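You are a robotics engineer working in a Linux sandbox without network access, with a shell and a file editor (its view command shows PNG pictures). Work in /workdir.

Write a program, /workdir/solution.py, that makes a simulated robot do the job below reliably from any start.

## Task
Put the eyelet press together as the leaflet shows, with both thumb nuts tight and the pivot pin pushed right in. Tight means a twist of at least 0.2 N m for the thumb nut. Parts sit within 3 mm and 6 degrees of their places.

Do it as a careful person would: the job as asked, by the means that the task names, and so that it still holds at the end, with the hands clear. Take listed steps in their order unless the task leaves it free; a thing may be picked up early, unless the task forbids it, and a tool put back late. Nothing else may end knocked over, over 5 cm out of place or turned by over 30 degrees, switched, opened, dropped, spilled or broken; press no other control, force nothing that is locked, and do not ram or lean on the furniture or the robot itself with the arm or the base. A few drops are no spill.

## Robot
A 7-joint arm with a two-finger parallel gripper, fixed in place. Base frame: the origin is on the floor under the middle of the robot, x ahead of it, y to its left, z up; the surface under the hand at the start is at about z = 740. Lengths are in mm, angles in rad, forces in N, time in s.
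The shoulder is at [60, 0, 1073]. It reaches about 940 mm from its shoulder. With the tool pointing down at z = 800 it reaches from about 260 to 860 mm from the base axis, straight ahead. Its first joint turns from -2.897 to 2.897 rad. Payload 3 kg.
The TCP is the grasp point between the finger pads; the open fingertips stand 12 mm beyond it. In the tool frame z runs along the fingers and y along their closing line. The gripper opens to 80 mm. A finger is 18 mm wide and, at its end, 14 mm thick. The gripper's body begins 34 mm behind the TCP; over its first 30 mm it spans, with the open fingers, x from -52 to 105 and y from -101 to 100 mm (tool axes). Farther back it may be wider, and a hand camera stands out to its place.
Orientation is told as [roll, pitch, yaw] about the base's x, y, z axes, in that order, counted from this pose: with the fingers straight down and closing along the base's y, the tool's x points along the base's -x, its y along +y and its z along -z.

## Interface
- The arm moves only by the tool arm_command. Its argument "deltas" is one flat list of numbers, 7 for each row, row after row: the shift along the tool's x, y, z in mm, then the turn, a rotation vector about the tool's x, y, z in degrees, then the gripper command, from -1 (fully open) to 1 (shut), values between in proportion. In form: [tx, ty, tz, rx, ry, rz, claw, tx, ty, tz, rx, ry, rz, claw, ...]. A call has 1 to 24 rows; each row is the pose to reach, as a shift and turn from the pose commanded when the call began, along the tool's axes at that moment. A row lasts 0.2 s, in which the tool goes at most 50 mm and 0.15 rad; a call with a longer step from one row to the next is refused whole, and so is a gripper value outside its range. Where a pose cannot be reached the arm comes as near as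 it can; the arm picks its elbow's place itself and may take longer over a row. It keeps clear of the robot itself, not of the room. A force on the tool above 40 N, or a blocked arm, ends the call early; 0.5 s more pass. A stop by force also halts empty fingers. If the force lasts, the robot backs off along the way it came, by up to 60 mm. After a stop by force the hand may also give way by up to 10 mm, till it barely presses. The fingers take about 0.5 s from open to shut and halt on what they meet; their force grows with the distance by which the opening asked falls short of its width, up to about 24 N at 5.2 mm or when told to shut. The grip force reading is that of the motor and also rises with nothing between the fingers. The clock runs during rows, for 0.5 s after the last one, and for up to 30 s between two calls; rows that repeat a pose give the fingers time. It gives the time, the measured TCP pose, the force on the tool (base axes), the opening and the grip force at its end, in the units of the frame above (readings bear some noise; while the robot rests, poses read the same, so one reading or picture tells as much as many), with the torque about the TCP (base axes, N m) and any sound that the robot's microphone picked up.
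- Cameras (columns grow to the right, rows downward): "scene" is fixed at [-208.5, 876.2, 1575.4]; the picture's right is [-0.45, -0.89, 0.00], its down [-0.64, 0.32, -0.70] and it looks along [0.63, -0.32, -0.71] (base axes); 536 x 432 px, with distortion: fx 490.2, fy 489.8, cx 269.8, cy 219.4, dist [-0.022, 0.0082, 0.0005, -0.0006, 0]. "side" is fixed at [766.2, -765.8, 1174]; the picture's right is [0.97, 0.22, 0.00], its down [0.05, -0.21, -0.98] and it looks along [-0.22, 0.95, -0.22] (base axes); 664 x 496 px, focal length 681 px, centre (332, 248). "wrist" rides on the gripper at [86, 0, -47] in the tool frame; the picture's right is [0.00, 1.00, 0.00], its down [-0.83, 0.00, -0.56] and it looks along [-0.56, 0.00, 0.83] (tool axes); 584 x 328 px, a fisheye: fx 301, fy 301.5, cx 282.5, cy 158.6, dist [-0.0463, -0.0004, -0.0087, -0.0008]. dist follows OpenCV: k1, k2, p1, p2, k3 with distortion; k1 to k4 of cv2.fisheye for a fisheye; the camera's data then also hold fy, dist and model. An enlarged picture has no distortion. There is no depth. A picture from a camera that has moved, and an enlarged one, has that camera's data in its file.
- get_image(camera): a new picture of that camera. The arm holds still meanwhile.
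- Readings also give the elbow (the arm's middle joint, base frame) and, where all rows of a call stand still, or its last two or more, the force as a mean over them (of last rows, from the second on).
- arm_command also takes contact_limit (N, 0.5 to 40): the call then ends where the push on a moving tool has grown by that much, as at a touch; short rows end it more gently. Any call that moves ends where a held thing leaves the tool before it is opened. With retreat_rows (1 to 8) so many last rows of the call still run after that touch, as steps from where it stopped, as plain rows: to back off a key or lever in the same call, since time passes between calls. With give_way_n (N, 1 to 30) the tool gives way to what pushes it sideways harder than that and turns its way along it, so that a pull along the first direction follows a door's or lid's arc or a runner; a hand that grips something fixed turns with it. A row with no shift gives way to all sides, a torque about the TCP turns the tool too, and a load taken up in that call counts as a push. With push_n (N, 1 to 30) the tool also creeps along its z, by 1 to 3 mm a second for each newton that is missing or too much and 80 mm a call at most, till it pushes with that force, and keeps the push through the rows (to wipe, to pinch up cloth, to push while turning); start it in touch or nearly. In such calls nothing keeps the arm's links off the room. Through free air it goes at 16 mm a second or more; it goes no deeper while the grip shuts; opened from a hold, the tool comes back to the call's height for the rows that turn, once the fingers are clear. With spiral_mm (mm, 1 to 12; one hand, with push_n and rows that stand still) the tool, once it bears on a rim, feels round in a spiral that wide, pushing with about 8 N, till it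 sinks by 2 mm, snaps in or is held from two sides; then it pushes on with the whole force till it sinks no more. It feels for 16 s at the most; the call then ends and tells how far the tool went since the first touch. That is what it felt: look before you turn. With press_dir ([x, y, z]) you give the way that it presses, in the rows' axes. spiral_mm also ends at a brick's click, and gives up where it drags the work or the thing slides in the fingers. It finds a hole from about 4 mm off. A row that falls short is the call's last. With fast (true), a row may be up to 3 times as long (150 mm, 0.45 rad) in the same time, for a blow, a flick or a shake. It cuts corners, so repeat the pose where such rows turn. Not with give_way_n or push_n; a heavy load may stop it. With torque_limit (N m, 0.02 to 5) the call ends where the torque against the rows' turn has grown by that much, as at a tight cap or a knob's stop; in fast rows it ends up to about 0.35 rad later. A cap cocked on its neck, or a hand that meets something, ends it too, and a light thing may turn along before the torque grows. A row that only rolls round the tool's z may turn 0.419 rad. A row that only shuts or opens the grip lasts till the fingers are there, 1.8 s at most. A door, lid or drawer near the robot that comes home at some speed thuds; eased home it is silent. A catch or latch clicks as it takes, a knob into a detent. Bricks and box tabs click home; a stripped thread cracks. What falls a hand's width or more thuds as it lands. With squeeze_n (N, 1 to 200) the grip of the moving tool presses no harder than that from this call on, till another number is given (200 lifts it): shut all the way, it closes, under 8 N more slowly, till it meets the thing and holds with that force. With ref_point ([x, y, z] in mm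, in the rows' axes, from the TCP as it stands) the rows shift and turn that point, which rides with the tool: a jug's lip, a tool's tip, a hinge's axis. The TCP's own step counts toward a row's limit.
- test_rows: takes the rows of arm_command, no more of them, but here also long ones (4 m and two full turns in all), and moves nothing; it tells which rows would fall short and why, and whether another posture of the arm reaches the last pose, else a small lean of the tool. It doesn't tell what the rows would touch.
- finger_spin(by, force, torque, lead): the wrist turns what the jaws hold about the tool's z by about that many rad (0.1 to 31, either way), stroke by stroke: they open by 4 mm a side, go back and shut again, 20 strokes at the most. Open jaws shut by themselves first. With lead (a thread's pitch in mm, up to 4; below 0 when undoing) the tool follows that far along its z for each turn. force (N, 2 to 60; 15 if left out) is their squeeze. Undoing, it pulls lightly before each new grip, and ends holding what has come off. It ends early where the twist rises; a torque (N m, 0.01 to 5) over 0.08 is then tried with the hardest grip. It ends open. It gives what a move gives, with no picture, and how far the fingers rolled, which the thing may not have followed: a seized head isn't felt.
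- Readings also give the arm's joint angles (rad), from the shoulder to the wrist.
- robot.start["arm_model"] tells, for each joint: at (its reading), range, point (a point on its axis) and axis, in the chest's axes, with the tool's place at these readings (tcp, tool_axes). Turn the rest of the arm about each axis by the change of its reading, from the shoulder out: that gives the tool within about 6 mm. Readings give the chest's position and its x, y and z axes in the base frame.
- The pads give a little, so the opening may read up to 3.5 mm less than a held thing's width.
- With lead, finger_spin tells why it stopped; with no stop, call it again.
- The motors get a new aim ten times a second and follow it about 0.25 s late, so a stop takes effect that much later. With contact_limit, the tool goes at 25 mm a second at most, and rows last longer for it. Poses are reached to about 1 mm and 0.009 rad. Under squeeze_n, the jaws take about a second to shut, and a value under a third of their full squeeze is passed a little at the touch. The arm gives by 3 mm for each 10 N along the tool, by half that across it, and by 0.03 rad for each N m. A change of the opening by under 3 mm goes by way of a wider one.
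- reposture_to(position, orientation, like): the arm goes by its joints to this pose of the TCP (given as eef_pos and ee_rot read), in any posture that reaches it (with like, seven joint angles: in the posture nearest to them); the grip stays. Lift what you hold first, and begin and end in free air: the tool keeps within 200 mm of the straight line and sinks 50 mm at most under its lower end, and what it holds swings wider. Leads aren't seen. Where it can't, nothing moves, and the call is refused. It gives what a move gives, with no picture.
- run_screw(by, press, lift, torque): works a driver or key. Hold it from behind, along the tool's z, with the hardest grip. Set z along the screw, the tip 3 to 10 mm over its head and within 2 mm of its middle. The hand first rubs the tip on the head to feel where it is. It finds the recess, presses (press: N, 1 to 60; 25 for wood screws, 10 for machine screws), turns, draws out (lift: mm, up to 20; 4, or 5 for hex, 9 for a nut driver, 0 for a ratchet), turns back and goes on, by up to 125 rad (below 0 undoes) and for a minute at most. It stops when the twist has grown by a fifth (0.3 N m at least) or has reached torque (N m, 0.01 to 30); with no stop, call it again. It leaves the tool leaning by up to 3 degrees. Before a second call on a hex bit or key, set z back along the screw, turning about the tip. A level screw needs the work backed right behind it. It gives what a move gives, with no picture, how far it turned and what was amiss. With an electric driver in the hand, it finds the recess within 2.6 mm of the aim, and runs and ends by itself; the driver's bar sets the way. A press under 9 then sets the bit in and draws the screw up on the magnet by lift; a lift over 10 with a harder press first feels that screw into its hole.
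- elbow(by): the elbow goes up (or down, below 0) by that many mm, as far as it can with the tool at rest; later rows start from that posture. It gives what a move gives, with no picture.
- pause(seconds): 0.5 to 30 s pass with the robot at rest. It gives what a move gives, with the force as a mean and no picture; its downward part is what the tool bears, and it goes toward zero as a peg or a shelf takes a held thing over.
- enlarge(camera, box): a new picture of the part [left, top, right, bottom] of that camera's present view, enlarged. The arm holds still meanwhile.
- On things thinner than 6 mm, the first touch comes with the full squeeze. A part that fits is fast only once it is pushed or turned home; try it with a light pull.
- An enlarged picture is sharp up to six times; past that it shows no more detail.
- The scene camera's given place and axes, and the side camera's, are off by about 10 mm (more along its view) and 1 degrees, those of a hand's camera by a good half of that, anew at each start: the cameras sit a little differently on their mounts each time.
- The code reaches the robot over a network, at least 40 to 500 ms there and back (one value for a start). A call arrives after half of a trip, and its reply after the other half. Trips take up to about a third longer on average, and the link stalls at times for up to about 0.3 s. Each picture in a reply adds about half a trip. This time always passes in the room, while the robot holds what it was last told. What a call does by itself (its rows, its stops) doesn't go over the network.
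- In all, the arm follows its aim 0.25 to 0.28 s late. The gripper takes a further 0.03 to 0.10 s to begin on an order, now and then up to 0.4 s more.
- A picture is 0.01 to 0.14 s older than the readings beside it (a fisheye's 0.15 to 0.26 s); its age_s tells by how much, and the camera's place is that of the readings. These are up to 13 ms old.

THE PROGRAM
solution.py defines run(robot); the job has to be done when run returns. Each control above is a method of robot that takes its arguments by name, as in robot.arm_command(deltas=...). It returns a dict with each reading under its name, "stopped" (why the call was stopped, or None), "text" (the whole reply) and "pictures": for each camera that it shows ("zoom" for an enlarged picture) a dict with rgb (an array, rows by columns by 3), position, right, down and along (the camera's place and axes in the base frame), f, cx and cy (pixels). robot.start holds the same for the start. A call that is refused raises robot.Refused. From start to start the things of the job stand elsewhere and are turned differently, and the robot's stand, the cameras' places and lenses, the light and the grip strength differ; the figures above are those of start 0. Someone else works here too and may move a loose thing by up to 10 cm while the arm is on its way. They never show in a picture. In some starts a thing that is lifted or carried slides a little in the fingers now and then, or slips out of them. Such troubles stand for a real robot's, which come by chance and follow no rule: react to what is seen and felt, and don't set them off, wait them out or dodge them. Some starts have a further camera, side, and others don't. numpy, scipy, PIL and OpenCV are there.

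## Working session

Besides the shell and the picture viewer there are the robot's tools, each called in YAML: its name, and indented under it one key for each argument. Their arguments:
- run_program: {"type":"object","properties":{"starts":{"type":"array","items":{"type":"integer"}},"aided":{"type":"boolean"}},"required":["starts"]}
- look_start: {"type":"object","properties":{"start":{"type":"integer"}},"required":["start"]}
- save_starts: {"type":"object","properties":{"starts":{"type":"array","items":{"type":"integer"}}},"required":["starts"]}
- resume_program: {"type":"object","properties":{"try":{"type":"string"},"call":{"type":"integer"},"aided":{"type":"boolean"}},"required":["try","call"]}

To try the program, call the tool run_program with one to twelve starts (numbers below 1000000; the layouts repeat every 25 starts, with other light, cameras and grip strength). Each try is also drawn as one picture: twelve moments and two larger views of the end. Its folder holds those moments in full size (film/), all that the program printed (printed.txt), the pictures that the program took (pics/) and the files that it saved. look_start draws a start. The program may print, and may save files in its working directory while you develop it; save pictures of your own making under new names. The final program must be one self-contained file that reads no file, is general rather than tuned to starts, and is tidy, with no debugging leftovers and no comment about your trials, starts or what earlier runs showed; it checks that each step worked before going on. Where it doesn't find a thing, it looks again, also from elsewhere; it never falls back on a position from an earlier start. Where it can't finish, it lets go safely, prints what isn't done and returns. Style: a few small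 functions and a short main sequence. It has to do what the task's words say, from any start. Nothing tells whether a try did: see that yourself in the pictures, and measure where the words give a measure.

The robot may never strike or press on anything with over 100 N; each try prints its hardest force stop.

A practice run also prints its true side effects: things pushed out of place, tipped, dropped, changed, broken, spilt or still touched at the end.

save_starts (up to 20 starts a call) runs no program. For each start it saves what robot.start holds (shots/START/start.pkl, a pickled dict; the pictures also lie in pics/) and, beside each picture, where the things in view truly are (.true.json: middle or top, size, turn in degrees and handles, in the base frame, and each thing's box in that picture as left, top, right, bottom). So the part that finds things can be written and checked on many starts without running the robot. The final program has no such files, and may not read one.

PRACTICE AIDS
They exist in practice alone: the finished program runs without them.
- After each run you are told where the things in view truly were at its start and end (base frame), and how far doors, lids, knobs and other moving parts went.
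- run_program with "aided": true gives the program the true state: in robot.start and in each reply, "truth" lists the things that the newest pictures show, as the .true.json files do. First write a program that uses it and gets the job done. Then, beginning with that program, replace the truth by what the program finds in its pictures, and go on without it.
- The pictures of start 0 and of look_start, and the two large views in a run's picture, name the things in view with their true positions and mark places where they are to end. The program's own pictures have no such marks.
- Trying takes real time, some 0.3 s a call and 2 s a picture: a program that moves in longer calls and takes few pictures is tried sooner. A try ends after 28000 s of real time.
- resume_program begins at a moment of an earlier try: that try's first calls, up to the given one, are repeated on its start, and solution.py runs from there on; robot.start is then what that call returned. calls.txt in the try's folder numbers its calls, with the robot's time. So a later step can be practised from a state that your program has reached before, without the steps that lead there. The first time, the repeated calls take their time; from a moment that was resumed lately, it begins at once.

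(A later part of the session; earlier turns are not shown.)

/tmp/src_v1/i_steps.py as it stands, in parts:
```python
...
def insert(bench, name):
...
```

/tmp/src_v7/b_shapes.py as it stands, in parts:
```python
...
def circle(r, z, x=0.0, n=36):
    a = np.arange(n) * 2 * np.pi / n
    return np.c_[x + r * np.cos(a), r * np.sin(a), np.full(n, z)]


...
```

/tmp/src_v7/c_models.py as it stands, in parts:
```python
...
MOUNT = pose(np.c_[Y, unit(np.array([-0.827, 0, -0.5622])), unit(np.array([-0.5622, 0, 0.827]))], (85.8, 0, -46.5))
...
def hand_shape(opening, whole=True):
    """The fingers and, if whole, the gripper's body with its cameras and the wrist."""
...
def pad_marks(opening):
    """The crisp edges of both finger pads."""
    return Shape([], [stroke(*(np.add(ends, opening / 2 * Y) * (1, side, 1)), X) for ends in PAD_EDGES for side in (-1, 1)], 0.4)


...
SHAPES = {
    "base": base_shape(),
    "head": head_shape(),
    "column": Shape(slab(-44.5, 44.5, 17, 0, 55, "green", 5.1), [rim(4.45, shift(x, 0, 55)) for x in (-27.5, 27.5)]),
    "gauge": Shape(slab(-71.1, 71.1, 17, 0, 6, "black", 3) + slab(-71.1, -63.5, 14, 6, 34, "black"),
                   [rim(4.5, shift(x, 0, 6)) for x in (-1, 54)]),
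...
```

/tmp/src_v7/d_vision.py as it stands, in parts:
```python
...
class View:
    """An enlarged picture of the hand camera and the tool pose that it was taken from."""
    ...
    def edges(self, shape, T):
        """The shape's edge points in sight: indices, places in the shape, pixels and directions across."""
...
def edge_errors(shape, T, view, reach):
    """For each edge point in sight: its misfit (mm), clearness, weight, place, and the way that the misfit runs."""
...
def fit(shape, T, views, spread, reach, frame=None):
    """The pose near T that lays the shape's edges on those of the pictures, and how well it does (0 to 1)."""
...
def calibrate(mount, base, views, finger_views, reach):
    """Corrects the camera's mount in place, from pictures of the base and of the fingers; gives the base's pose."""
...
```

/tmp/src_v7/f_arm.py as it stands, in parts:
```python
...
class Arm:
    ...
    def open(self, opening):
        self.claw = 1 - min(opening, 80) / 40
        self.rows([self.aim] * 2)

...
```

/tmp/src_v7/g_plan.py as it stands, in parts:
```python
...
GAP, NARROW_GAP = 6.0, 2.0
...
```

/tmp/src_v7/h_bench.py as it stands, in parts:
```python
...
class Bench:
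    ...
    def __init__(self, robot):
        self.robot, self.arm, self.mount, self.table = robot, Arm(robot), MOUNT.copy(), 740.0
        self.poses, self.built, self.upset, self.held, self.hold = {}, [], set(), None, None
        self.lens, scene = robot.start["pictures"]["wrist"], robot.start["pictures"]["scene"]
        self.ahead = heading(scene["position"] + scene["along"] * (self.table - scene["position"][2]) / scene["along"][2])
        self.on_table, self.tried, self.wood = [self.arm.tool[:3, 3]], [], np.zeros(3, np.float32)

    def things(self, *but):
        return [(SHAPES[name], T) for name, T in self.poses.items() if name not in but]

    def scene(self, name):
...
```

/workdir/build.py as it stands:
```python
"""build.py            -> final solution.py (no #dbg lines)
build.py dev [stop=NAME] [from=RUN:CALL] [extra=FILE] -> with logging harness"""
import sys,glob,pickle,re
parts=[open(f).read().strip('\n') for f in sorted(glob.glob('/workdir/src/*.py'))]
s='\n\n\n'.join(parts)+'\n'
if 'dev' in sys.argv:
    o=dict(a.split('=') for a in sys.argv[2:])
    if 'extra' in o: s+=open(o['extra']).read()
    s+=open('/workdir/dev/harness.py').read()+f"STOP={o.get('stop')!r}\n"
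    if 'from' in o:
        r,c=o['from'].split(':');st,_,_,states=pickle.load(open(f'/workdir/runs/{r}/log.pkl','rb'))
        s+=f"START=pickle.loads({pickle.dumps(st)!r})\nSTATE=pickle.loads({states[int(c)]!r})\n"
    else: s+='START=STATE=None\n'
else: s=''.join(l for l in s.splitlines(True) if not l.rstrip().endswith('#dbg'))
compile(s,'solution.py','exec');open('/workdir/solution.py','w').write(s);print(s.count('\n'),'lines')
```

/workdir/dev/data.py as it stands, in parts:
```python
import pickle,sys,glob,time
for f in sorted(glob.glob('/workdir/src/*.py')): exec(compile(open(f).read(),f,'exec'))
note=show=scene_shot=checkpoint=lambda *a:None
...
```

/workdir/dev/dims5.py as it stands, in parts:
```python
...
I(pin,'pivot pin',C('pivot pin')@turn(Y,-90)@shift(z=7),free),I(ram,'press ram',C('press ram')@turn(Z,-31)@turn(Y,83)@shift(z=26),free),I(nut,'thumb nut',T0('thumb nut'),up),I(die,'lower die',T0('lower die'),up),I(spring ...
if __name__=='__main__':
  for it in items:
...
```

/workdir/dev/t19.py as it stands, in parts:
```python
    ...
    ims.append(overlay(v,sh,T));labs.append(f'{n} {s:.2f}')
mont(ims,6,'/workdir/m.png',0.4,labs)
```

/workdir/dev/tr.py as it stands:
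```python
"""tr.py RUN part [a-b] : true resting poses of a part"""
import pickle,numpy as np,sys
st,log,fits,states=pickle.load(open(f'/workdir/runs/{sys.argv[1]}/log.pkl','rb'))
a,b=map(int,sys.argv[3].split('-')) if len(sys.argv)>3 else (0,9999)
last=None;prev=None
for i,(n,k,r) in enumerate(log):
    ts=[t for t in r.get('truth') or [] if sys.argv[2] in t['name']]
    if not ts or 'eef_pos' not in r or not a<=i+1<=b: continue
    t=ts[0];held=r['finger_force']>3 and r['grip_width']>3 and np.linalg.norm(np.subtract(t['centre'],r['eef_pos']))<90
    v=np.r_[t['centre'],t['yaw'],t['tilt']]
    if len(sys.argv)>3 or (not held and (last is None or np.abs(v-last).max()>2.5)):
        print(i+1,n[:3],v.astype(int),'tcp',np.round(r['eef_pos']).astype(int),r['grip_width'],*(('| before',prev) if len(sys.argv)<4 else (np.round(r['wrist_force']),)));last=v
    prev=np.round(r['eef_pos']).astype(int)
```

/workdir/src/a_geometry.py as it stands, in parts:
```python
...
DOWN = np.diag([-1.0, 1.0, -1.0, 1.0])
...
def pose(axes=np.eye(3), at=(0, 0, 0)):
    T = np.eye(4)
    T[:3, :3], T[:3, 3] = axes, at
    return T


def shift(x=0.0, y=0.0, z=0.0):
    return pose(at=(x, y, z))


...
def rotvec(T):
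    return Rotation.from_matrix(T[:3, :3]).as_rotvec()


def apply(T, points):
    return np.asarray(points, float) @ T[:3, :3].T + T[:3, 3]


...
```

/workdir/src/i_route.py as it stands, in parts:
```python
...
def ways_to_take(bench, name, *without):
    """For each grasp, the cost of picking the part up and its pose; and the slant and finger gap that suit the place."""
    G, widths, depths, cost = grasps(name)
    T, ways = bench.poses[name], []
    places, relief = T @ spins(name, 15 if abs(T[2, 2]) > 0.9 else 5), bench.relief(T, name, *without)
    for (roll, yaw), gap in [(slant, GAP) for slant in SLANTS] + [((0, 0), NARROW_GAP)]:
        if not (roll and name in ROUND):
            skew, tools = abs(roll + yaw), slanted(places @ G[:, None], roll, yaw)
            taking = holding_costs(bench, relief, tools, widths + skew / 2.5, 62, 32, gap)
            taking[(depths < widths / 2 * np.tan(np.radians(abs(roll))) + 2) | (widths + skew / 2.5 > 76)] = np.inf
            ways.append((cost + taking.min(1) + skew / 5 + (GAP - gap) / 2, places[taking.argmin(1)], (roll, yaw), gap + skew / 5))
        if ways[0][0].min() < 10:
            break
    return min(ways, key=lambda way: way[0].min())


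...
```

```bash
cd /workdir && ls runs/026_start122 runs/026_start122/pics | head -30; ls runs/026_start122/pics | wc -l; sed -n 50,100p runs/026_start122/calls.txt | cut -c1-170; python build.py dev stop=gauge
```

```text
runs/026_start122:
calls.txt
film
film.png
pics
printed.txt
solution.py

runs/026_start122/pics:
000_scene.json
000_scene.png
000_side.json
000_side.png
000_wrist.json
000_wrist.png
005_zoom.json
005_zoom.png
008_zoom.json
008_zoom.png
012_zoom.json
012_zoom.png
015_zoom.json
015_zoom.png
019_zoom.json
019_zoom.png
023_zoom.json
023_zoom.png
027_zoom.json
027_zoom.png
030_zoom.json
226
50 109.2 s reposture_to
51 110.5 s arm_command
52 110.6 s enlarge
53 111.9 s arm_command
54 115.6 s reposture_to
55 116.9 s arm_command
56 117.1 s enlarge
57 128.4 s arm_command
58 132.0 s reposture_to
59 137.1 s arm_command
60 137.3 s enlarge
61 139.0 s arm_command
62 142.7 s arm_command
63 143.8 s arm_command
64 144.9 s arm_command
65 148.0 s arm_command
66 149.5 s arm_command
67 152.4 s arm_command
68 154.4 s arm_command
69 156.5 s reposture_to
70 162.0 s arm_command
71 163.1 s arm_command
72 163.3 s enlarge
73 163.6 s enlarge
74 168.8 s arm_command
75 171.1 s arm_command
76 171.3 s enlarge
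77 173.2 s arm_command
78 174.6 s arm_command
79 175.4 s enlarge
80 178.5 s arm_command
81 180.6 s reposture_to
82 186.1 s arm_command
83 189.6 s arm_command
84 189.8 s enlarge
85 193.8 s arm_command
86 195.1 s arm_command
87 196.9 s arm_command
88 199.2 s arm_command
89 201.5 s arm_command
90 203.0 s arm_command
91 204.2 s reposture_to
92 205.4 s arm_command
93 205.6 s enlarge
94 206.8 s arm_command
95 210.6 s reposture_to
96 211.9 s arm_command
97 212.1 s enlarge
98 230.8 s arm_command
99 233.0 s reposture_to
100 238.3 s arm_command
1673 lines
```

View /workdir/runs/026_start122/film.png

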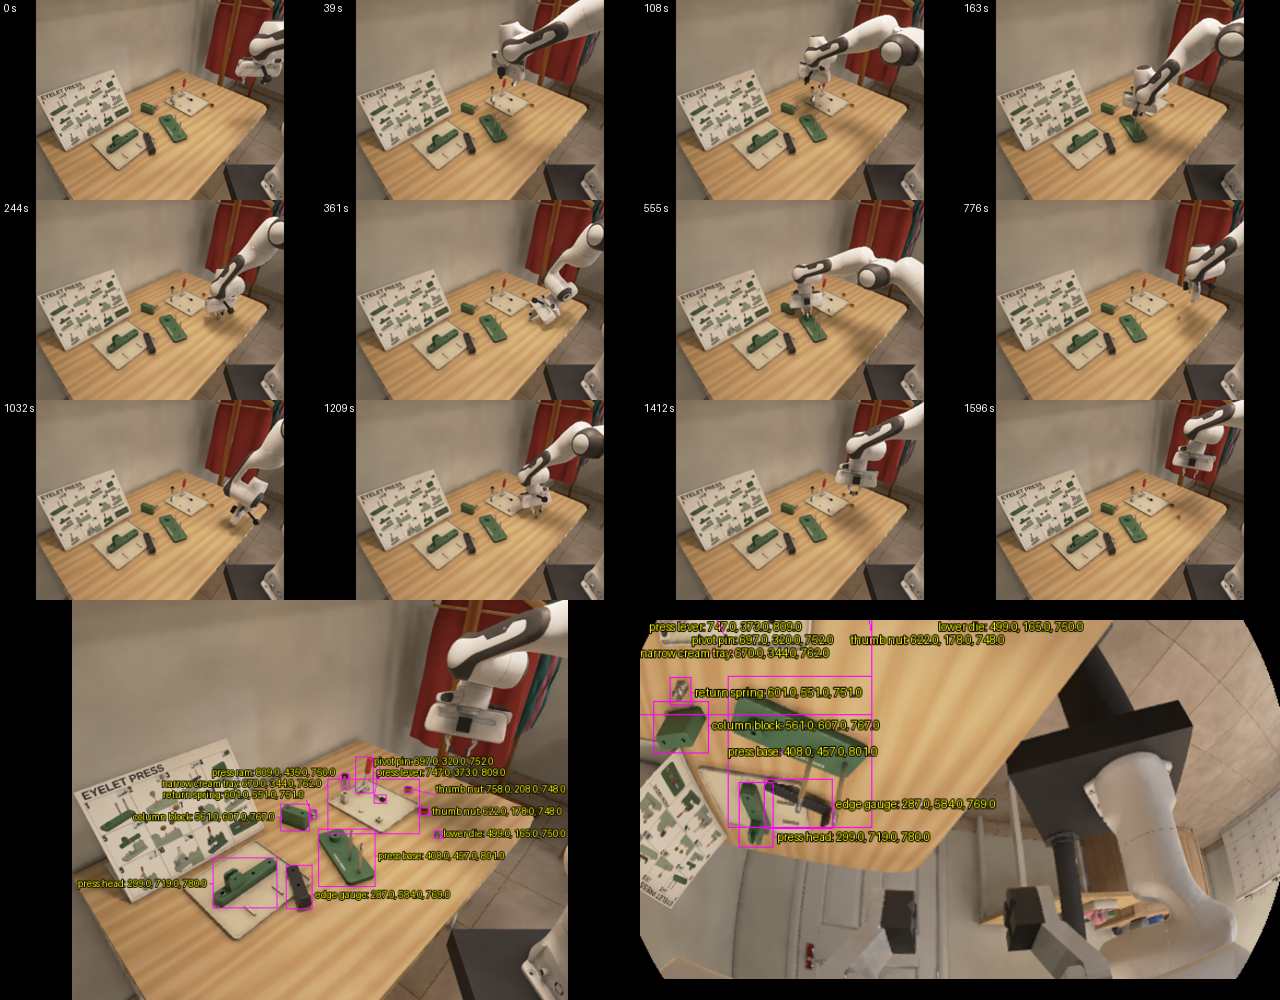

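run_program:
  starts: [122,116]
  aided: true

```text
start 122: the program ran to its end; ended at 289 s after 131 calls; force stops 0; side effects: none; picture: runs/027_start122/film.png
truly, at the start (base frame, mm): press base middle [407.0, 457.0, 801.0], turned -156.0 degrees; lower die middle [635.0, 436.0, 758.0], turned 70.0 degrees; edge gauge middle [287.0, 584.0, 769.0], turned 18.0 degrees; column block middle [561.0, 607.0, 767.0], turned 61.0 degrees; press head middle [299.0, 719.0, 780.0], turned -43.0 degrees; return spring middle [601.0, 551.0, 751.0], turned 65.0 degrees; press ram middle [809.0, 435.0, 750.0], turned -97.0 degrees; press lever middle [747.0, 373.0, 809.0], turned -45.0 degrees; pivot pin middle [697.0, 320.0, 752.0], turned -45.0 degrees; thumb nut middle [622.0, 178.0, 748.0], turned 20.0 degrees; thumb nut middle [758.0, 208.0, 748.0], turned 70.0 degrees
truly, at the end (base frame, mm): press base middle [407.0, 457.0, 801.0], turned -156.0 degrees; lower die middle [467.0, 483.0, 775.0], turned 47.0 degrees; edge gauge middle [287.0, 584.0, 769.0], turned 18.0 degrees; column block middle [561.0, 607.0, 767.0], turned 61.0 degrees; press head middle [299.0, 719.0, 780.0], turned -43.0 degrees; return spring middle [601.0, 551.0, 751.0], turned 65.0 degrees; press ram middle [809.0, 435.0, 750.0], turned -97.0 degrees; press lever middle [747.0, 373.0, 809.0], turned -45.0 degrees; pivot pin middle [697.0, 320.0, 752.0], turned -45.0 degrees; thumb nut middle [622.0, 178.0, 748.0], turned 20.0 degrees; thumb nut middle [758.0, 208.0, 748.0], turned 70.0 degrees; narrow cream tray middle [670.0, 344.0, 762.0], turned -45.0 degrees; wide cream tray middle [299.0, 719.0, 746.0], turned -43.0 degrees
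die: something is in the way

start 116: the program ran to its end; ended at 183 s after 94 calls; force stops 0; side effects: none; picture: runs/027_start116/film.png
truly, at the start (base frame, mm): press base middle [557.0, 501.0, 801.0], turned -45.0 degrees; lower die middle [865.0, 215.0, 754.0], turned -30.0 degrees; edge gauge middle [346.0, 558.0, 767.0], turned 121.0 degrees; column block middle [660.0, 609.0, 767.0], turned 170.0 degrees; press head middle [386.0, 716.0, 780.0], turned 133.0 degrees; return spring middle [742.0, 385.0, 755.0], turned -113.0 degrees; press ram middle [586.0, 356.0, 756.0], turned -96.0 degrees; press lever middle [818.0, 367.0, 809.0], turned -45.0 degrees; pivot pin middle [768.0, 314.0, 752.0], turned -45.0 degrees; thumb nut middle [682.0, 158.0, 748.0], turned 76.0 degrees; thumb nut middle [774.0, 197.0, 748.0], turned 95.0 degrees; narrow cream tray middle [741.0, 338.0, 762.0], turned -45.0 degrees
truly, at the end (base frame, mm): press base middle [557.0, 501.0, 801.0], turned -45.0 degrees; lower die middle [510.0, 547.0, 775.0], turned -147.0 degrees; edge gauge middle [346.0, 558.0, 767.0], turned 121.0 degrees; column block middle [660.0, 609.0, 767.0], turned 170.0 degrees; press head middle [386.0, 716.0, 780.0], turned 133.0 degrees; return spring middle [742.0, 385.0, 755.0], turned -113.0 degrees; press ram middle [586.0, 356.0, 756.0], turned -96.0 degrees; press lever middle [818.0, 367.0, 809.0], turned -45.0 degrees; pivot pin middle [768.0, 314.0, 752.0], turned -45.0 degrees; thumb nut middle [682.0, 158.0, 748.0], turned 76.0 degrees; thumb nut middle [774.0, 197.0, 748.0], turned 95.0 degrees; wide cream tray middle [376.0, 707.0, 746.0], turned -44.0 degrees; narrow cream tray middle [741.0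, 338.0, 762.0], turned -45.0 degrees; eyelet press leaflet middle [521.0, 918.0, 873.0], turned -45.0 degrees
```

```bash
cd /workdir && grep -v search runs/027_start122/out.txt | cut -c1-190 | tail -n +2; python dev/tr.py 027_start122 die; sed -n '/./p' runs/026_start116/calls.txt | sed -n 55,85p | tr '\n' ';'; grep -v search runs/027_start116/out.txt | cut -c1-160 | tail -16
```

```text
30 40s mount [  7.34  -4.78 -13.72] 733.36 [0.56 0.56 0.55 0.57]
33 56s [0] identify column score 0.61 at [561.03 606.89 760.86]
36 68s [1] identify nut 1 score 0.6 at [759.79 206.38 741.51]
40 83s [2] identify spring score 0.52 at [602.94 550.37 744.01]
44 94s [3] identify die score 0.48 at [635.01 437.13 751.97]
44 94s [4] survey {'leaflet': [433, 908, 871], 'base': [408, 456, 795], 'narrow tray': [669, 342, 755], 'wide tray': [298, 715, 739], 'head': [299, 717, 773], 'column': [561, 607, 761], 'lev
52 108s [5] locate die score 0.43 moved [ 0.34 -1.77  3.3 ] [ -0.27   0.11 -14.14]
52 108s plan die seat cost 4.16 0.0 0.3 slant (0, 0) 6.0 20 at [ 0.  0. 26.] z [ 0.  0. -1.] x [-1.  0.  0.]
56 125s [6] last die score 0.44 moved [-1.61 -0.02 -0.03] [ 0.   -0.    2.36]
63 138s   down [-0.5  -1.19  0.75]
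65 143s   lifted 20 18.7 29.9 [0. 0.]
70 156s [7] press base score 0.35 moved [-3.58  2.65  0.02] [0.   0.   0.25]
71 156s [8] hold die score 0.38 moved [-0.28 -0.05  0.04] [ 0.09  0.04 -0.01]
74 164s [9] hold die score 0.43 moved [-0.29 -0.03  0.13] [0.13 0.02 0.  ]
75 167s TROUBLE die something is in the way
77 168s [10] hold die score 0.45 moved [-0.24 -0.01  0.13] [0.1  0.02 0.  ]
82 185s [11] hold die score 0.42 moved [-0.17  0.01  0.14] [0.03 0.03 0.  ]
84 191s   set down [ 3.09 -0.34  2.49]
95 208s [12] locate die score 0.48 moved [ 0.63 -2.35  0.9 ] [ -0.13   0.65 -89.32]
95 208s plan die seat cost 4.22 0.09 0.38 slant (0, 0) 6.0 20 at [ 0.52  0.   26.95] z [-0.17  0.   -0.98] x [-0.98  0.    0.17]
99 232s [13] last die score 0.46 moved [ 0.91  0.22 -0.03] [-0.    0.    3.28]
104 243s   down [ 0.03  0.41 -0.48]
106 248s   lifted 20 18.8 29.2 [0. 0.]
110 256s [14] press base score 0.41 moved [ 1.58 -4.03  0.03] [-0.    0.01 -0.25]
111 256s [15] hold die score 0.4 moved [-0.16 -0.04  0.38] [0.02 0.02 0.  ]
114 262s [16] press base score 0.36 moved [-0.27 -0.03  0.  ] [0.   0.   0.03]
115 262s [17] hold die score 0.41 moved [-0.21 -0.02  0.27] [0.01 0.03 0.  ]
118 268s   sink [ 0.6   0.81 12.15] [3.38 2.23 3.6 ] 0.43
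119 270s   sink [0.96 0.85 2.46] [0.74 0.44 0.3 ] 0.2
120 272s   sink [1.39 0.93 2.06] [ 0.12 -0.49  3.2 ] 0.09
131 289s [18] seated die score 0.31 moved [2.19 0.46 1.04] [ 0.61 -0.12  0.03]
131 289s ===== gauge real 301
131 289s end real 301
1 rep [635 436 758  70   0] tcp [ 558   41 1102] 79.9 | before None
85 arm [485 172 754  13   0] tcp [486 171 766] 31.7 | before [486 171 766]
121 arm [467 483 775  47   0] tcp [467 482 789] 32.6 | before [467 482 791]
55 117.4 s arm_command;56 117.5 s enlarge;57 124.0 s arm_command;58 130.6 s reposture_to;59 136.1 s arm_command;60 136.2 s enlarge;61 137.8 s arm_command;62 141.5 s arm_command;63 142.5 s arm_command;64 143.6 s arm_command;65 144.7 s arm_command;66 145.7 s arm_command;67 148.8 s arm_command;68 150.2 s arm_command;69 152.5 s arm_command;70 154.8 s arm_command;71 156.2 s arm_command;72 161.1 s reposture_to;73 162.3 s arm_command;74 162.5 s enlarge;75 163.6 s arm_command;76 166.7 s reposture_to;77 167.9 s arm_command;78 168.1 s enlarge;79 178.4 s arm_command;80 180.4 s reposture_to;81 181.5 s arm_command;82 181.7 s enlarge;83 185.6 s reposture_to;84 186.7 s arm_command;85 186.8 s enlarge;48 94s [4] identify die score 0.53 at [864.32 215.49 754.35]
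48 94s [5] survey {'leaflet': [523, 914, 871], 'base': [556, 501, 802], 'narrow tray': [740, 338, 762], 'wide tray': [375, 707, 746], 'head': [386, 717, 780], '
56 104s [6] locate die score 0.57 moved [ 0.14 -0.2  -0.09] [-0.   -0.   -1.42]
56 104s plan die seat cost 4.15 0.37 0.9 slant (0, 0) 6.0 20 at [ 1.03  0.   26.82] z [-0.34  0.   -0.94] x [-0.94  0.    0.34]
60 119s [7] last die score 0.47 moved [-0.42 -0.22  0.  ] [ 0.   -0.    2.47]
65 130s   down [-1.04 -0.7   0.24]
67 134s   lifted 20 18.7 24.7 [-0. -0.]
71 145s [8] press base score 0.59 moved [-0.18  0.42  0.01] [ 0.01 -0.    0.05]
72 145s [9] hold die score 0.42 moved [0.32 0.04 1.  ] [-0.    0.01  0.03]
75 152s [10] hold die score 0.47 moved [-0.13  0.01  0.12] [ 0.01 -0.01  0.02]
81 161s   sink [-0.04 -0.55  2.66] [-0.14 -0.42 -0.2 ] 0.24
82 162s   sink [-0.31  0.27  0.66] [-0.64 -1.91  3.7 ] 0.22
83 164s   sink [-0.24 -0.16  0.65] [0.5  0.21 4.4 ] 0.23
94 182s [11] seated die score 0.61 moved [-0.02 -0.26  0.32] [-0.05  0.05  0.06]
94 182s ===== gauge real 198
94 182s end real 198
```

```bash
cd /workdir && grep -h " mount " runs/*/out.txt | sed 's/.*mount//' | tr -d '[]' | awk '{print $4}' | sort -n | tr '\n' ' '; echo; grep -H " mount " runs/*/out.txt | tr -d '[]' | awk '{if ($7<739.2||$7>740.8) print}'; ls runs/026_start122/pics | sed -n 7,34p | grep json | tr '\n' ' '; cat runs/026_start122/pics/023_zoom.json; ls dev
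```

```text
733.36 737.43 738.69 738.88 738.92 738.92 739.01 739.1 739.19 739.2 739.22 739.23 739.24 739.24 739.28 739.37 739.37 739.37 739.37 739.38 739.41 739.43 739.44 739.46 739.46 739.46 739.46 739.47 739.49 739.5 739.5 739.51 739.52 739.52 739.54 739.55 739.55 739.56 739.57 739.57 739.58 739.6 739.6 739.61 739.62 739.62 739.62 739.63 739.66 739.67 739.68 739.68 739.7 739.7 739.71 739.71 739.72 739.73 739.73 739.73 739.74 739.74 739.74 739.75 739.76 739.76 739.77 739.77 739.8 739.8 739.8 739.81 739.82 739.82 739.82 739.84 739.87 739.92 739.94 739.96 739.96 740.03 740.05 740.07 740.08 740.09 740.09 740.4 
runs/017_start1/out.txt:29 44s mount   8.91   7.6  -12.41 738.69 0.56 0.48 0.54 0.52
runs/018_start38/out.txt:27 46s mount -1.84  3.14 -1.41 739.01 0.54 0.58 0.56 0.53
runs/019_start48/out.txt:28 41s mount   8.95  -4.55 -12.39 737.43 0.56 0.47 0.55 0.58
runs/019_start63/out.txt:27 34s mount  0.48 -2.89 -2.38 739.19 0.51 0.58 0.57 0.53
runs/020_start61/out.txt:27 37s mount   6.66   1.31 -13.74 738.88 0.5  0.48 0.55 0.55
runs/022_start93/out.txt:29 37s mount -5.58 -4.65 -4.86 738.92 0.54 0.55 0.44 0.53
runs/025_start105/out.txt:30 38s mount  6.88  4.26 -1.41 739.1 0.51 0.53 0.43 0.54
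runs/025_start109/out.txt:30 41s mount -3.86 -2.19  5.15 738.92 0.46 0.57 0.47 0.48
runs/027_start122/out.txt:30 40s mount   7.34  -4.78 -13.72 733.36 0.56 0.56 0.55 0.57
005_zoom.json 008_zoom.json 012_zoom.json 015_zoom.json 019_zoom.json 023_zoom.json 027_zoom.json 030_zoom.json 034_zoom.json 035_zoom.json 036_zoom.json 040_zoom.json 044_zoom.json 049_zoom.json {"position": [271.3, 544.4, 1078.7], "right": [0.5266, 0.85, -0.0005], "down": [0.7434, -0.4603, 0.4854], "along": [0.4124, -0.256, -0.8743], "f": 777.1, "cx": 302.9, "cy": 353.1, "age_s": 0.171}ba.py
calall.py
chaos.py
col.py
collect.py
data.py
dims.py
dims1.py
dims2.py
dims3.py
dims4.py
dims5.py
dims6.py
dims7.py
ed.py
found.pkl
found0.pkl
found13.pkl
found17.pkl
harness.py
lib0.py
mount4.npy
mount4b.npy
mounts.pkl
moves.py
moves2.py
nut.py
nut2.py
ortho.py
pba.py
plot.py
r5.sh
sec.sh
show.py
slide.py
slips.py
sum.py
t1.py
t10.py
t11.py
t12.py
t13.py
t14.py
t15.py
t16.py
t17.py
t18.py
t19.py
t2.py
t20.py
t21.py
t22.py
t22b.py
t23.py
t24.py
t25.py
t26.py
t27.py
t28.py
t29.py
t3.py
t30.py
t4.py
t5.py
t6.py
t7.py
t8.py
t9.py
tr.py
x1.py
```

```bash
cd /workdir && cat > dev/cal2.py <<'E'
"""gather calibration data from all dev runs"""
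import sys,glob,pickle,json,os,numpy as np,cv2
sys.path.insert(0,'/workdir')
out={}
for d in sorted(glob.glob('/workdir/runs/0*_start*')):
    if not os.path.exists(d+'/log.pkl') or not os.path.exists(d+'/out.txt'): continue
    ls=[l for l in open(d+'/out.txt') if ' mount ' in l]
    if not ls: continue
    n=int(ls[0].split()[0]); st,log,fits,states=pickle.load(open(d+'/log.pkl','rb'))
    sv=[f for f in fits if f[1]=='survey']
    if not sv or 'base' not in sv[0][7]: continue
    k=sum(1 for c in log[:n] if c[0]=='enlarge')
    fs=sorted(glob.glob(d+'/pics/*_zoom.json'),key=lambda f:int(os.path.basename(f).split('_')[0]))[k-6:k]
    if len(fs)<6: continue
    out[int(d.split('start')[1])]=dict(run=os.path.basename(d),files=fs,base=sv[0][7]['base'],line=ls[0].strip())
pickle.dump(out,open('/workdir/dev/cal2.pkl','wb'));print(len(out))
E
python dev/cal2.py
cat > dev/cal3.py <<'E'
import sys,pickle,json,numpy as np,cv2,importlib.util
np.set_printoptions(precision=2,suppress=True,linewidth=200)
import glob
s=''.join(l for f in sorted(glob.glob('/workdir/src/*.py')) for l in open(f).read().splitlines(True)+['\n'] if not l.rstrip().endswith('#dbg'))
exec(s)
D=pickle.load(open('/workdir/dev/cal2.pkl','rb'))
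def load(k):
    mount=MOUNT.copy();vs=[]
    for f in D[k]['files']:
        shot=json.load(open(f));shot['rgb']=cv2.imread(f[:-4]+'png')[...,::-1]
        axes=Rotation.from_matrix(np.c_[shot["right"], shot["down"], shot["along"]]).as_matrix()
        tool=pose(axes,shot['position'])@inv(MOUNT)
        v=View(shot,tool,mount,np.zeros(3),False);vs.append(v)
    for v in vs[:4]: v.screens=[(hand_shape(76,False),v.tool)]
    base=D[k]['base'].copy();base[2,3]=740
    return mount,base,vs[:4],vs[4:]
def dots(v,shape,T):
    im=v.rgb[...,::-1].copy()
    for p in v.edges(shape,T)[2]: cv2.circle(im,tuple((p*16).astype(int)),14,(255,0,255),-1,cv2.LINE_AA,4)
    return cv2.resize(im,(450,450))
if __name__=='__main__':
    rows=[]
    for k in map(int,sys.argv[1:]):
        mount,base,views,fingers=load(k)
        for also,reach in (([],12),([],7),(fingers,4)):
            base=calibrate(mount,base,views,also,reach)
            print(k,mount[:3,3]-MOUNT[:3,3],np.degrees(rotvec(inv(MOUNT)@mount)),base[2,3].round(2),[round(fit(pad_marks(80),v.tool,[v],[.01]*6,1)[1],2) for v in fingers])
        rows.append(np.hstack([dots(v,pad_marks(80),v.tool) for v in fingers]))
    cv2.imwrite('/workdir/m.png',np.vstack(rows))
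E
OMP_NUM_THREADS=1 python dev/cal3.py 122 48
```

```text
80
122 [  9.56  -5.35 -16.82] [0.22 0.72 0.71] 737.95 [np.float64(0.03), np.float64(0.03)]
122 [  9.66  -5.38 -16.8 ] [0.21 0.73 0.71] 737.98 [np.float64(0.03), np.float64(0.03)]
122 [  7.34  -4.78 -13.72] [0.57 0.64 0.76] 733.36 [np.float64(0.55), np.float64(0.57)]
48 [  9.84  -4.89 -13.29] [ 0.2  -0.05  0.29] 738.79 [np.float64(0.09), np.float64(0.16)]
48 [  9.84  -4.89 -13.29] [ 0.2  -0.05  0.29] 738.79 [np.float64(0.09), np.float64(0.16)]
48 [  8.95  -4.55 -12.39] [ 0.32 -0.11  0.46] 737.43 [np.float64(0.56), np.float64(0.59)]
```

View /workdir/m.png

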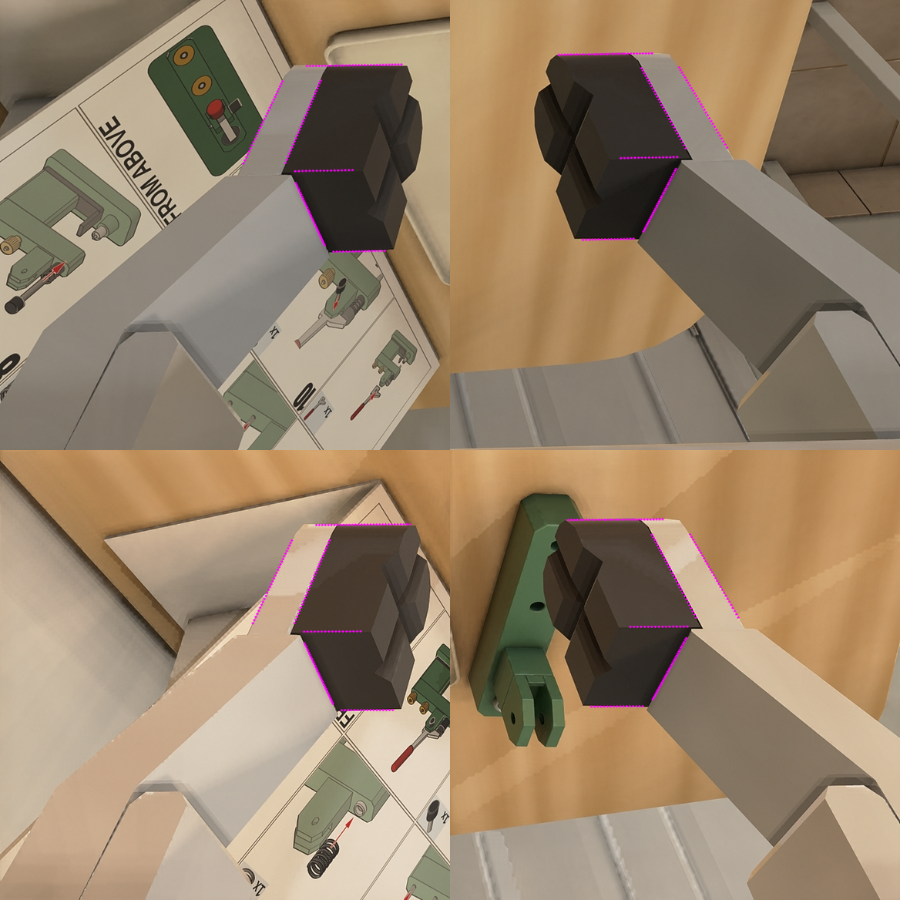

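```bash
cd /workdir && cat > dev/cal4.py <<'E'
from cal3 import *
R=[]
for k in D:
    mount,base,views,fingers=load(k);r=[k]
    for also,reach in (([],12),([],7),(fingers,4)):
        base=calibrate(mount,base,views,also,reach)
        if reach<12: r+=[*(inv(MOUNT)@mount)[:3,3],base[2,3]-740]
    R.append(r)
R=np.array(R);pickle.dump(R,open('/tmp/R.pkl','wb'))
R=R[np.argsort(R[:,3])]
print(R[:12]);print(R[12:-6:5]);print(R[-6:])
E
cd dev && time OMP_NUM_THREADS=1 python cal4.py
```

```text
[[122.    -5.38   1.46 -19.32  -2.02  -4.78   1.65 -15.47  -6.64]
 [ 48.    -4.89  -0.67 -16.53  -1.21  -4.55  -0.43 -15.27  -2.57]
 [  1.     6.85  -0.41 -15.85  -0.88   7.6   -0.39 -15.27  -1.33]
 [ 61.     2.05   3.02 -15.12  -1.26   1.31   2.22 -15.1   -1.12]
 [ 26.    -1.65   3.02 -14.71  -0.62  -0.58   1.91 -14.96  -0.3 ]
 [ 92.    -2.03   4.74 -14.14  -1.12  -1.49   3.96 -14.96  -0.32]
 [ 29.    -4.06  -1.65 -13.71   0.01  -3.7   -3.25 -13.33  -0.05]
 [ 36.     0.3   -0.37 -11.95  -2.47   0.48  -0.8  -14.14  -0.37]
 [ 97.     0.67   3.   -11.9   -0.83   2.68   2.08 -12.35  -0.29]
 [103.    -0.8    1.9  -11.58  -1.4   -0.91   0.74 -12.17  -0.75]
 [108.    -4.59   5.63 -11.    -1.85  -2.75   4.85 -12.5   -0.28]
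 [ 94.    -2.11   4.84 -10.65  -1.11  -0.99   3.97 -11.45  -0.25]]
[[102.     1.51   6.57  -9.48  -0.43   1.73   5.39  -9.72  -0.05]
 [ 34.    -4.99   0.55  -8.87  -0.36  -4.61  -1.2   -9.04  -0.13]
 [ 60.    -7.62   4.19  -5.24   0.35  -6.91   2.77  -4.73   0.07]
 [100.    -3.44  -2.7   -4.24  -1.34  -4.31  -3.39  -4.88  -0.54]
 [ 80.     0.65  -0.49  -3.37  -0.89   0.35  -2.14  -3.95  -0.2 ]
 [ 66.     1.74   3.39  -2.16  -0.62   2.62   1.01  -2.35  -0.63]
 [ 95.    -1.27   8.11  -1.12  -1.28  -0.76   7.37  -1.86  -0.24]
 [ 55.    -5.27   1.09  -0.31  -1.42  -5.11   0.04  -1.16  -0.38]
 [ 57.    -0.78   0.37   0.64  -1.11  -0.26  -0.77  -0.46   0.03]
 [ 85.     4.96  -4.64   2.08  -0.7    5.59  -5.58   1.7   -0.24]
 [ 68.     0.16   7.31   3.22  -1.32  -1.89   6.25   2.51  -0.56]
 [116.     2.08   4.99   5.85  -0.75   2.69   3.83   5.29  -0.2 ]
 [ 84.     9.68   2.92   7.81  -0.25   9.12   1.76   7.37   0.12]]
[[98.   -5.94  3.99  9.44 -1.68 -5.89  2.44  8.23 -0.26]
 [30.    3.01 -3.81 10.24 -2.21  0.98 -3.62  8.37 -0.23]
 [54.    2.65  0.45 11.44 -1.34  3.37 -0.46 10.62 -0.54]
 [62.    1.4  -1.45 13.46 -1.04  2.55 -2.27 12.81 -0.43]
 [88.   -0.66  4.7  14.66 -1.07 -3.53  3.46 13.57  0.08]
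 [46.   -1.1   1.1  15.52 -1.44  0.67  0.39 14.39 -0.33]]
real	1m20.237s
user	1m18.184s
sys	0m0.235s
```

```bash
cd /workdir && cat > dev/cal5.py <<'E'
from cal3 import *
def rms(views,base):
    e,c,w,_,_=map(np.concatenate,zip(*(edge_errors(SHAPES['base'],base,v,1.3) for v in views)))
    return np.sum(c*w*np.minimum(e**2,0.5))/np.sum(c*w)
for k in (122,48,102):
  for sc in (0.96,0.97,0.98,0.99,1,1.01,1.02):
    mount,base,views,fingers=load(k);r=[]
    for v in views+fingers: v.f*=sc
    for also,reach in (([],12),([],7),(fingers,4)):
        base=calibrate(mount,base,views,also,reach)
        if reach<12: r+=[(inv(MOUNT)@mount)[2,3],base[2,3]-740,100*rms(views,base)**.5]
    print(k,sc,np.array(r),np.array([fit(pad_marks(80),v.tool,[v],[.01]*6,1)[1] for v in fingers]))
E
cd dev && OMP_NUM_THREADS=1 python cal5.py
```

```text
122 0.96 [-3.69 -2.94 30.78 -6.25 -0.82 34.58] [0.32 0.19]
122 0.97 [ -7.95  -2.32  28.92 -11.83   1.91  39.41] [0.54 0.56]
122 0.98 [-11.92  -2.01  27.49 -13.02  -1.03  29.7 ] [0.55 0.57]
122 0.99 [-15.61  -2.02  25.64 -14.27  -3.41  27.32] [0.56 0.58]
122 1 [-19.32  -2.02  24.9  -15.47  -6.64  34.  ] [0.55 0.57]
122 1.01 [-23.06  -2.03  24.78 -22.48  -2.53  31.89] [0.12 0.25]
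122 1.02 [-26.77  -2.07  25.14 -26.74  -2.09  25.13] [0.04 0.01]
48 0.96 [-1.28 -1.64 34.68 -1.21 -1.73 34.84] [0.02 0.07]
48 0.97 [-5.12 -1.43 33.79 -7.09 -0.18 39.22] [0.32 0.12]
48 0.98 [ -8.93  -1.29  33.2  -12.82   2.03  42.2 ] [0.55 0.58]
48 0.99 [-12.71  -1.27  32.62 -14.01   0.06  33.17] [0.56 0.6 ]
48 1 [-16.53  -1.21  32.5  -15.27  -2.57  34.3 ] [0.56 0.59]
48 1.01 [-20.38  -1.04  33.16 -16.46  -6.06  41.64] [0.55 0.57]
48 1.02 [-24.58  -0.52  33.14 -22.26  -2.38  41.91] [0.33 0.21]
102 0.96 [ 4.78  0.02 33.97  2.48  2.56 35.45] [0.12 0.18]
102 0.97 [ 1.26 -0.13 33.34  1.18 -0.31 33.21] [0.13 0.19]
102 0.98 [-2.3  -0.25 32.53 -3.83  1.48 34.4 ] [0.3  0.21]
102 0.99 [-5.89 -0.35 31.99 -8.57  2.89 35.59] [0.49 0.53]
102 1 [-9.48 -0.43 32.04 -9.72 -0.05 32.19] [0.5  0.54]
102 1.01 [-13.04  -0.52  32.47 -10.87  -2.99  32.82] [0.5  0.53]
102 1.02 [-16.57  -0.62  33.29 -12.01  -6.08  33.57] [0.49 0.51]
```

```bash
cd /workdir && python dev/tr.py 027_start122 die 60-122 | awk 'NR<30 || NR>42'; python - <<'E'
import pickle,numpy as np
np.set_printoptions(precision=2,suppress=True)
st,log,fits,states=pickle.load(open('runs/027_start122/log.pkl','rb'))
for f in fits:
    if f[2]=='die': print(f[0],f[1],f[5][:3,3],'tool',f[3][0]['tool'][:3,3], (np.linalg.inv(f[3][0]['tool'])@f[5])[:3,3])
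E
```

```text
60 arm [635 436 758  70   0] tcp [636 435 793] 31.6 [ 1. -0.  1.]
61 arm [635 436 758  70   0] tcp [636 435 793] 31.6 [-1.  0. -1.]
62 arm [635 436 758  70   0] tcp [637 436 794] 31.6 [ 1. -0. -1.]
63 arm [635 436 758  70   0] tcp [636 437 771] 31.6 [-1. -1. -1.]
64 arm [635 437 759  70   0] tcp [636 437 771] 18.7 [ 1.  0. -0.]
65 arm [636 437 799  70   0] tcp [637 437 811] 18.7 [ 0. -1. -1.]
66 arm [636 437 911  70   0] tcp [638 437 923] 18.7 [-1.  0. -1.]
67 rep [ 444  417  911 -117    1] tcp [443 417 923] 18.7 [ 0.  0. -0.]
68 arm [ 444  417  815 -117    1] tcp [442 417 827] 18.7 [-0.  0. -1.]
69 arm [ 444  417  815 -117    1] tcp [442 417 827] 18.7 [ 0.  0. -0.]
72 arm [ 474  482  815 -117    1] tcp [473 482 827] 18.7 [ 0. -0.  0.]
73 arm [ 473  481  790 -117    1] tcp [471 482 802] 18.7 [0. 0. 0.]
75 arm [ 473  481  789 -117    1] tcp [472 482 801] 18.7 [ 0. -1.  1.]
76 arm [ 473  481  795 -117    1] tcp [472 481 808] 18.7 [ 0.  0. -0.]
78 arm [ 472  481  946 -117    1] tcp [471 481 958] 18.7 [-0. -0. -1.]
79 rep [485 172 941  13   0] tcp [485 171 954] 18.7 [-0.  0. -0.]
80 arm [485 173 848  13   0] tcp [486 171 860] 18.7 [ 0. -1.  0.]
81 arm [485 173 796  13   0] tcp [485 172 808] 18.7 [ 1. -0. -1.]
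83 arm [485 172 754  13   0] tcp [486 171 766] 18.7 [ 0. -0.  1.]
84 arm [485 172 755  13   0] tcp [486 171 766] 18.7 [-0.  0.  0.]
85 arm [485 172 754  13   0] tcp [486 171 766] 31.7 [-0. -1. -1.]
86 arm [485 172 754  13   0] tcp [485 171 796] 31.7 [1. 0. 1.]
87 arm [485 172 754  13   0] tcp [485 171 928] 31.7 [ 1. -0. -1.]
88 arm [485 172 754  13   0] tcp [485 171 928] 79.6 [0. 0. 0.]
89 rep [485 172 754  13   0] tcp [476 134 924] 79.6 [ 1. -1.  0.]
90 arm [485 172 754  13   0] tcp [476 134 918] 79.6 [-0.  0.  0.]
92 arm [485 172 754  13   0] tcp [476 134 922] 79.6 [-1. -1.  0.]
93 rep [485 172 754  13   0] tcp [454 203 924] 79.6 [ 1.  0. -1.]
94 arm [485 172 754  13   0] tcp [454 203 919] 79.6 [-1.  1.  0.]
112 arm [470 486 815  47   0] tcp [469 485 830] 18.8 [ 0. -0. -0.]
113 arm [470 486 790  47   0] tcp [469 485 806] 18.8 [-1. -0. -1.]
116 arm [470 486 789  47   0] tcp [470 485 804] 18.8 [ 0. -1.  1.]
117 arm [469 485 788  47   0] tcp [468 484 803] 18.8 [ 0. -1.  0.]
118 arm [468 483 786  47   1] tcp [468 482 801] 18.8 [-2. -3.  4.]
119 arm [468 483 776  47   0] tcp [467 482 791] 18.8 [-0. -1.  0.]
120 arm [467 483 776  47   0] tcp [467 482 791] 18.8 [-0.  0.  3.]
121 arm [467 483 775  47   0] tcp [467 482 789] 32.6 [-0. -0. -0.]
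122 arm [467 483 775  47   0] tcp [466 482 819] 32.6 [ 0. -0.  0.]
3 identify [635.01 437.13 737.42] tool [635.48 395.02 913.39] [-56.79  -2.62 171.78]
5 locate [635.32 435.3  740.72] tool [601.53 454.62 913.95] [-53.44  -2.96 169.29]
6 last [633.71 435.28 740.7 ] tool [631.96 435.86 836.74] [ 1.66 -0.26 96.05]
8 hold [445.59 415.71 797.11] tool [445.88 415.64 822.39] [ 0.23 -0.07 25.29]
9 hold [475.1  479.96 771.84] tool [475.16 480.05 797.26] [-0.05 -0.13 25.41]
10 hold [475.32 479.74 776.71] tool [475.16 479.95 802.26] [-0.29 -0.17 25.55]
11 hold [484.61 175.16 777.15] tool [484.68 174.66 802.84] [-0.45 -0.17 25.69]
12 locate [485.38 172.14 736.75] tool [476.85 137.02 912.44] [-50.95  -2.24 171.96]
13 last [486.29 172.36 736.72] tool [488.81 173.08 832.35] [-14.47  -0.22  94.56]
15 hold [474.07 483.3  821.56] tool [474.4  483.81 849.4 ] [-4.35 -0.05 27.5 ]
17 hold [471.22 486.52 771.89] tool [471.43 486.91 800.02] [-4.56 -0.07 27.77]
18 seated [467.67 483.33 755.77] tool [443.59 493.32 912.53] [-39.47  -3.83 153.89]
```

```bash
cd /workdir && cat > dev/cal6.py <<'E'
from cal3 import *
R=[]
for k in D:
    st=pickle.load(open(f"/workdir/runs/{D[k]['run']}/log.pkl",'rb'))[0];p=st['pictures']['wrist']
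    tool=pose(Rotation.from_euler('xyz',st['ee_rot']).as_matrix(),st['eef_pos'])@DOWN
    C=inv(tool@MOUNT)@pose(Rotation.from_matrix(np.c_[p['right'],p['down'],p['along']]).as_matrix(),p['position'])
    R.append([k,*C[:3,3],*np.degrees(rotvec(C))])
R=np.array(R);print(R[np.argsort(-norm(R[:,1:4],axis=1))][:8]);print(np.abs(R[:,4:]).max(0),R[:,1:3].std(0),np.median(R,0))
E
cd dev && OMP_NUM_THREADS=1 python cal6.py; grep -n MOUNT ../src/*.py | cut -c1-170
```

```text
[[122.    -0.6    0.55   6.3   -0.     0.02  -0.04]
 [ 48.    -0.3    0.26   2.47  -0.03  -0.05   0.08]
 [ 65.     0.2   -1.33   0.18  -0.05   0.06   0.02]
 [  1.    -0.29   0.07   1.14  -0.03   0.04   0.04]
 [ 94.     0.7   -0.8   -0.42  -0.06   0.05   0.02]
 [ 95.     0.6   -0.64   0.41  -0.03   0.06  -0.04]
 [109.     0.5   -0.55  -0.62   0.11  -0.04  -0.01]
 [ 85.     0.8    0.36   0.    -0.03   0.05   0.03]]
[0.11 0.12 0.17] [0.41 0.38] [67.   -0.01  0.04  0.   -0.01  0.01 -0.  ]
../src/c_models.py:6:MOUNT = pose(np.c_[Y, unit(np.array([-0.827, 0, -0.5622])), unit(np.array([-0.5622, 0, 0.827]))], (85.8, 0, -46.5))
../src/c_models.py:50:                   + slab(-52, -24, 21, -86, -43, "black") + moved(slab(-16, 16, 16, -28, 0, "black"), MOUNT)
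../src/g_plan.py:76:                depth, blind = 12 - patch[:, 2].min(), ramp(shape.distance(apply(G, MOUNT[None, :3, 3]))[0], 29, 14)
../src/h_bench.py:12:        self.robot, self.arm, self.mount, self.table = robot, Arm(robot), MOUNT.copy(), 740.0
../src/h_bench.py:91:        tool = pose(axes, shot["position"]) @ inv(MOUNT)
../src/h_bench.py:195:                    if name == "leaflet" and np.array_equal(self.mount, MOUNT):
../src/h_bench.py:214:        note("mount", self.mount[:3, 3] - MOUNT[:3, 3], base[2, 3], np.array(scores))  #dbg
../src/h_bench.py:216:            self.mount[:] = MOUNT
```

```bash
cd /workdir && cat > dev/cal7.py <<'E'
from cal3 import *
import os
R=[]
for k in D:
    d=f"/workdir/runs/{D[k]['run']}"
    st,log,_,_=pickle.load(open(d+"/log.pkl",'rb'))
    fs=iter(sorted(glob.glob(d+'/pics/*_zoom.json'),key=lambda f:int(os.path.basename(f).split('_')[0])));last=st;E=[]
    for n,kw,r in log:
        if 'eef_pos' in r: last=r
        if n=='enlarge' and r:
            f=next(fs,None)
            if f is None: break
            p=json.load(open(f))
            tool=pose(Rotation.from_euler('xyz',last['ee_rot']).as_matrix(),last['eef_pos'])@DOWN
            T=pose(Rotation.from_matrix(np.c_[p['right'],p['down'],p['along']]).as_matrix(),p['position'])@inv(MOUNT)
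            E.append((T[:3,3]-tool[:3,3])@(T@MOUNT)[:3,:3])
    E=np.array(E);R.append([k,*E[:5].mean(0),*E[:9].mean(0),*E.mean(0),*E.std(0)])
R=np.array(R);R=R[np.argsort(-norm(R[:,7:10],axis=1))];print(R[:9]);print(R[5:].mean(0),R[5:].std(0),sep='\n')
E
cd dev && OMP_NUM_THREADS=1 python cal7.py
```

```text
[[122.    -0.46   0.32   6.25  -0.33   0.23   6.22  -0.24   0.16   6.14   0.3    0.49   0.28]
 [ 48.    -0.48   0.67   2.45  -0.23   0.57   2.52  -0.15   0.27   2.37   0.35   0.32   0.21]
 [ 65.    -0.19  -0.92  -0.04  -0.    -1.     0.05  -0.05  -1.47   0.06   0.52   0.41   0.28]
 [  1.    -0.45   0.16   1.13  -0.53   0.21   1.11  -0.22   0.16   1.12   0.36   0.37   0.31]
 [ 61.    -0.36   0.14   0.67  -0.27  -0.02   0.57  -0.01  -0.05   0.8    0.43   0.35   0.31]
 [  3.    -0.83   0.44   0.14  -0.6    0.4    0.06  -0.43   0.27  -0.12   0.41   0.34   0.35]
 [ 95.     0.66   0.6    0.3    0.5    0.4    0.29   0.33   0.18   0.22   0.39   0.51   0.29]
 [ 98.     0.3    0.83   0.02   0.3    0.66  -0.01   0.15   0.4   -0.1    0.39   0.35   0.23]
 [ 93.     0.6    0.4    0.39   0.46   0.23   0.27   0.36   0.17   0.15   0.37   0.46   0.26]]
[66.95 -0.07  0.35  0.12 -0.04  0.24  0.05  0.01  0.1  -0.03  0.41  0.42  0.3 ]
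[30.26  0.4   0.35  0.16  0.33  0.29  0.17  0.17  0.14  0.15  0.09  0.09  0.05]
```

```bash
cd /workdir && python - <<'E'
def sub(f,a,b):
    s=open(f).read(); assert s.count(a)==1,(f,a,s.count(a)); open(f,'w').write(s.replace(a,b))
f='src/h_bench.py'
sub(f,"""        self.on_table, self.tried, self.wood = [self.arm.tool[:3, 3]], [], np.zeros(3, np.float32)
""","""        self.on_table, self.tried, self.wood = [self.arm.tool[:3, 3]], [], np.zeros(3, np.float32)
        # The camera's place on the hand as its pictures give it; a difference under 1 mm is the readings' noise.
        offset = apply(inv(self.arm.tool @ MOUNT), self.lens["position"])
        self.given_mount = MOUNT @ shift(*offset * (np.abs(offset) > 1))
""")
sub(f,'shot["position"]) @ inv(MOUNT)','shot["position"]) @ inv(self.given_mount)')
sub('src/i_route.py',"""            ways.append((cost + taking.min(1) + skew / 5 + (GAP - gap) / 2, places[taking.argmin(1)], (roll, yaw), gap + skew / 5))
""","""            taking += skew / 5 + (GAP - gap) / 2
            ways.append((cost + taking.min(1), places[taking.argmin(1)], (roll, yaw), gap + skew / 5))
""")
E
python build.py dev; sed -n '/./p' runs/026_start112/calls.txt | wc -l
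```

```text
1677 lines
846
```

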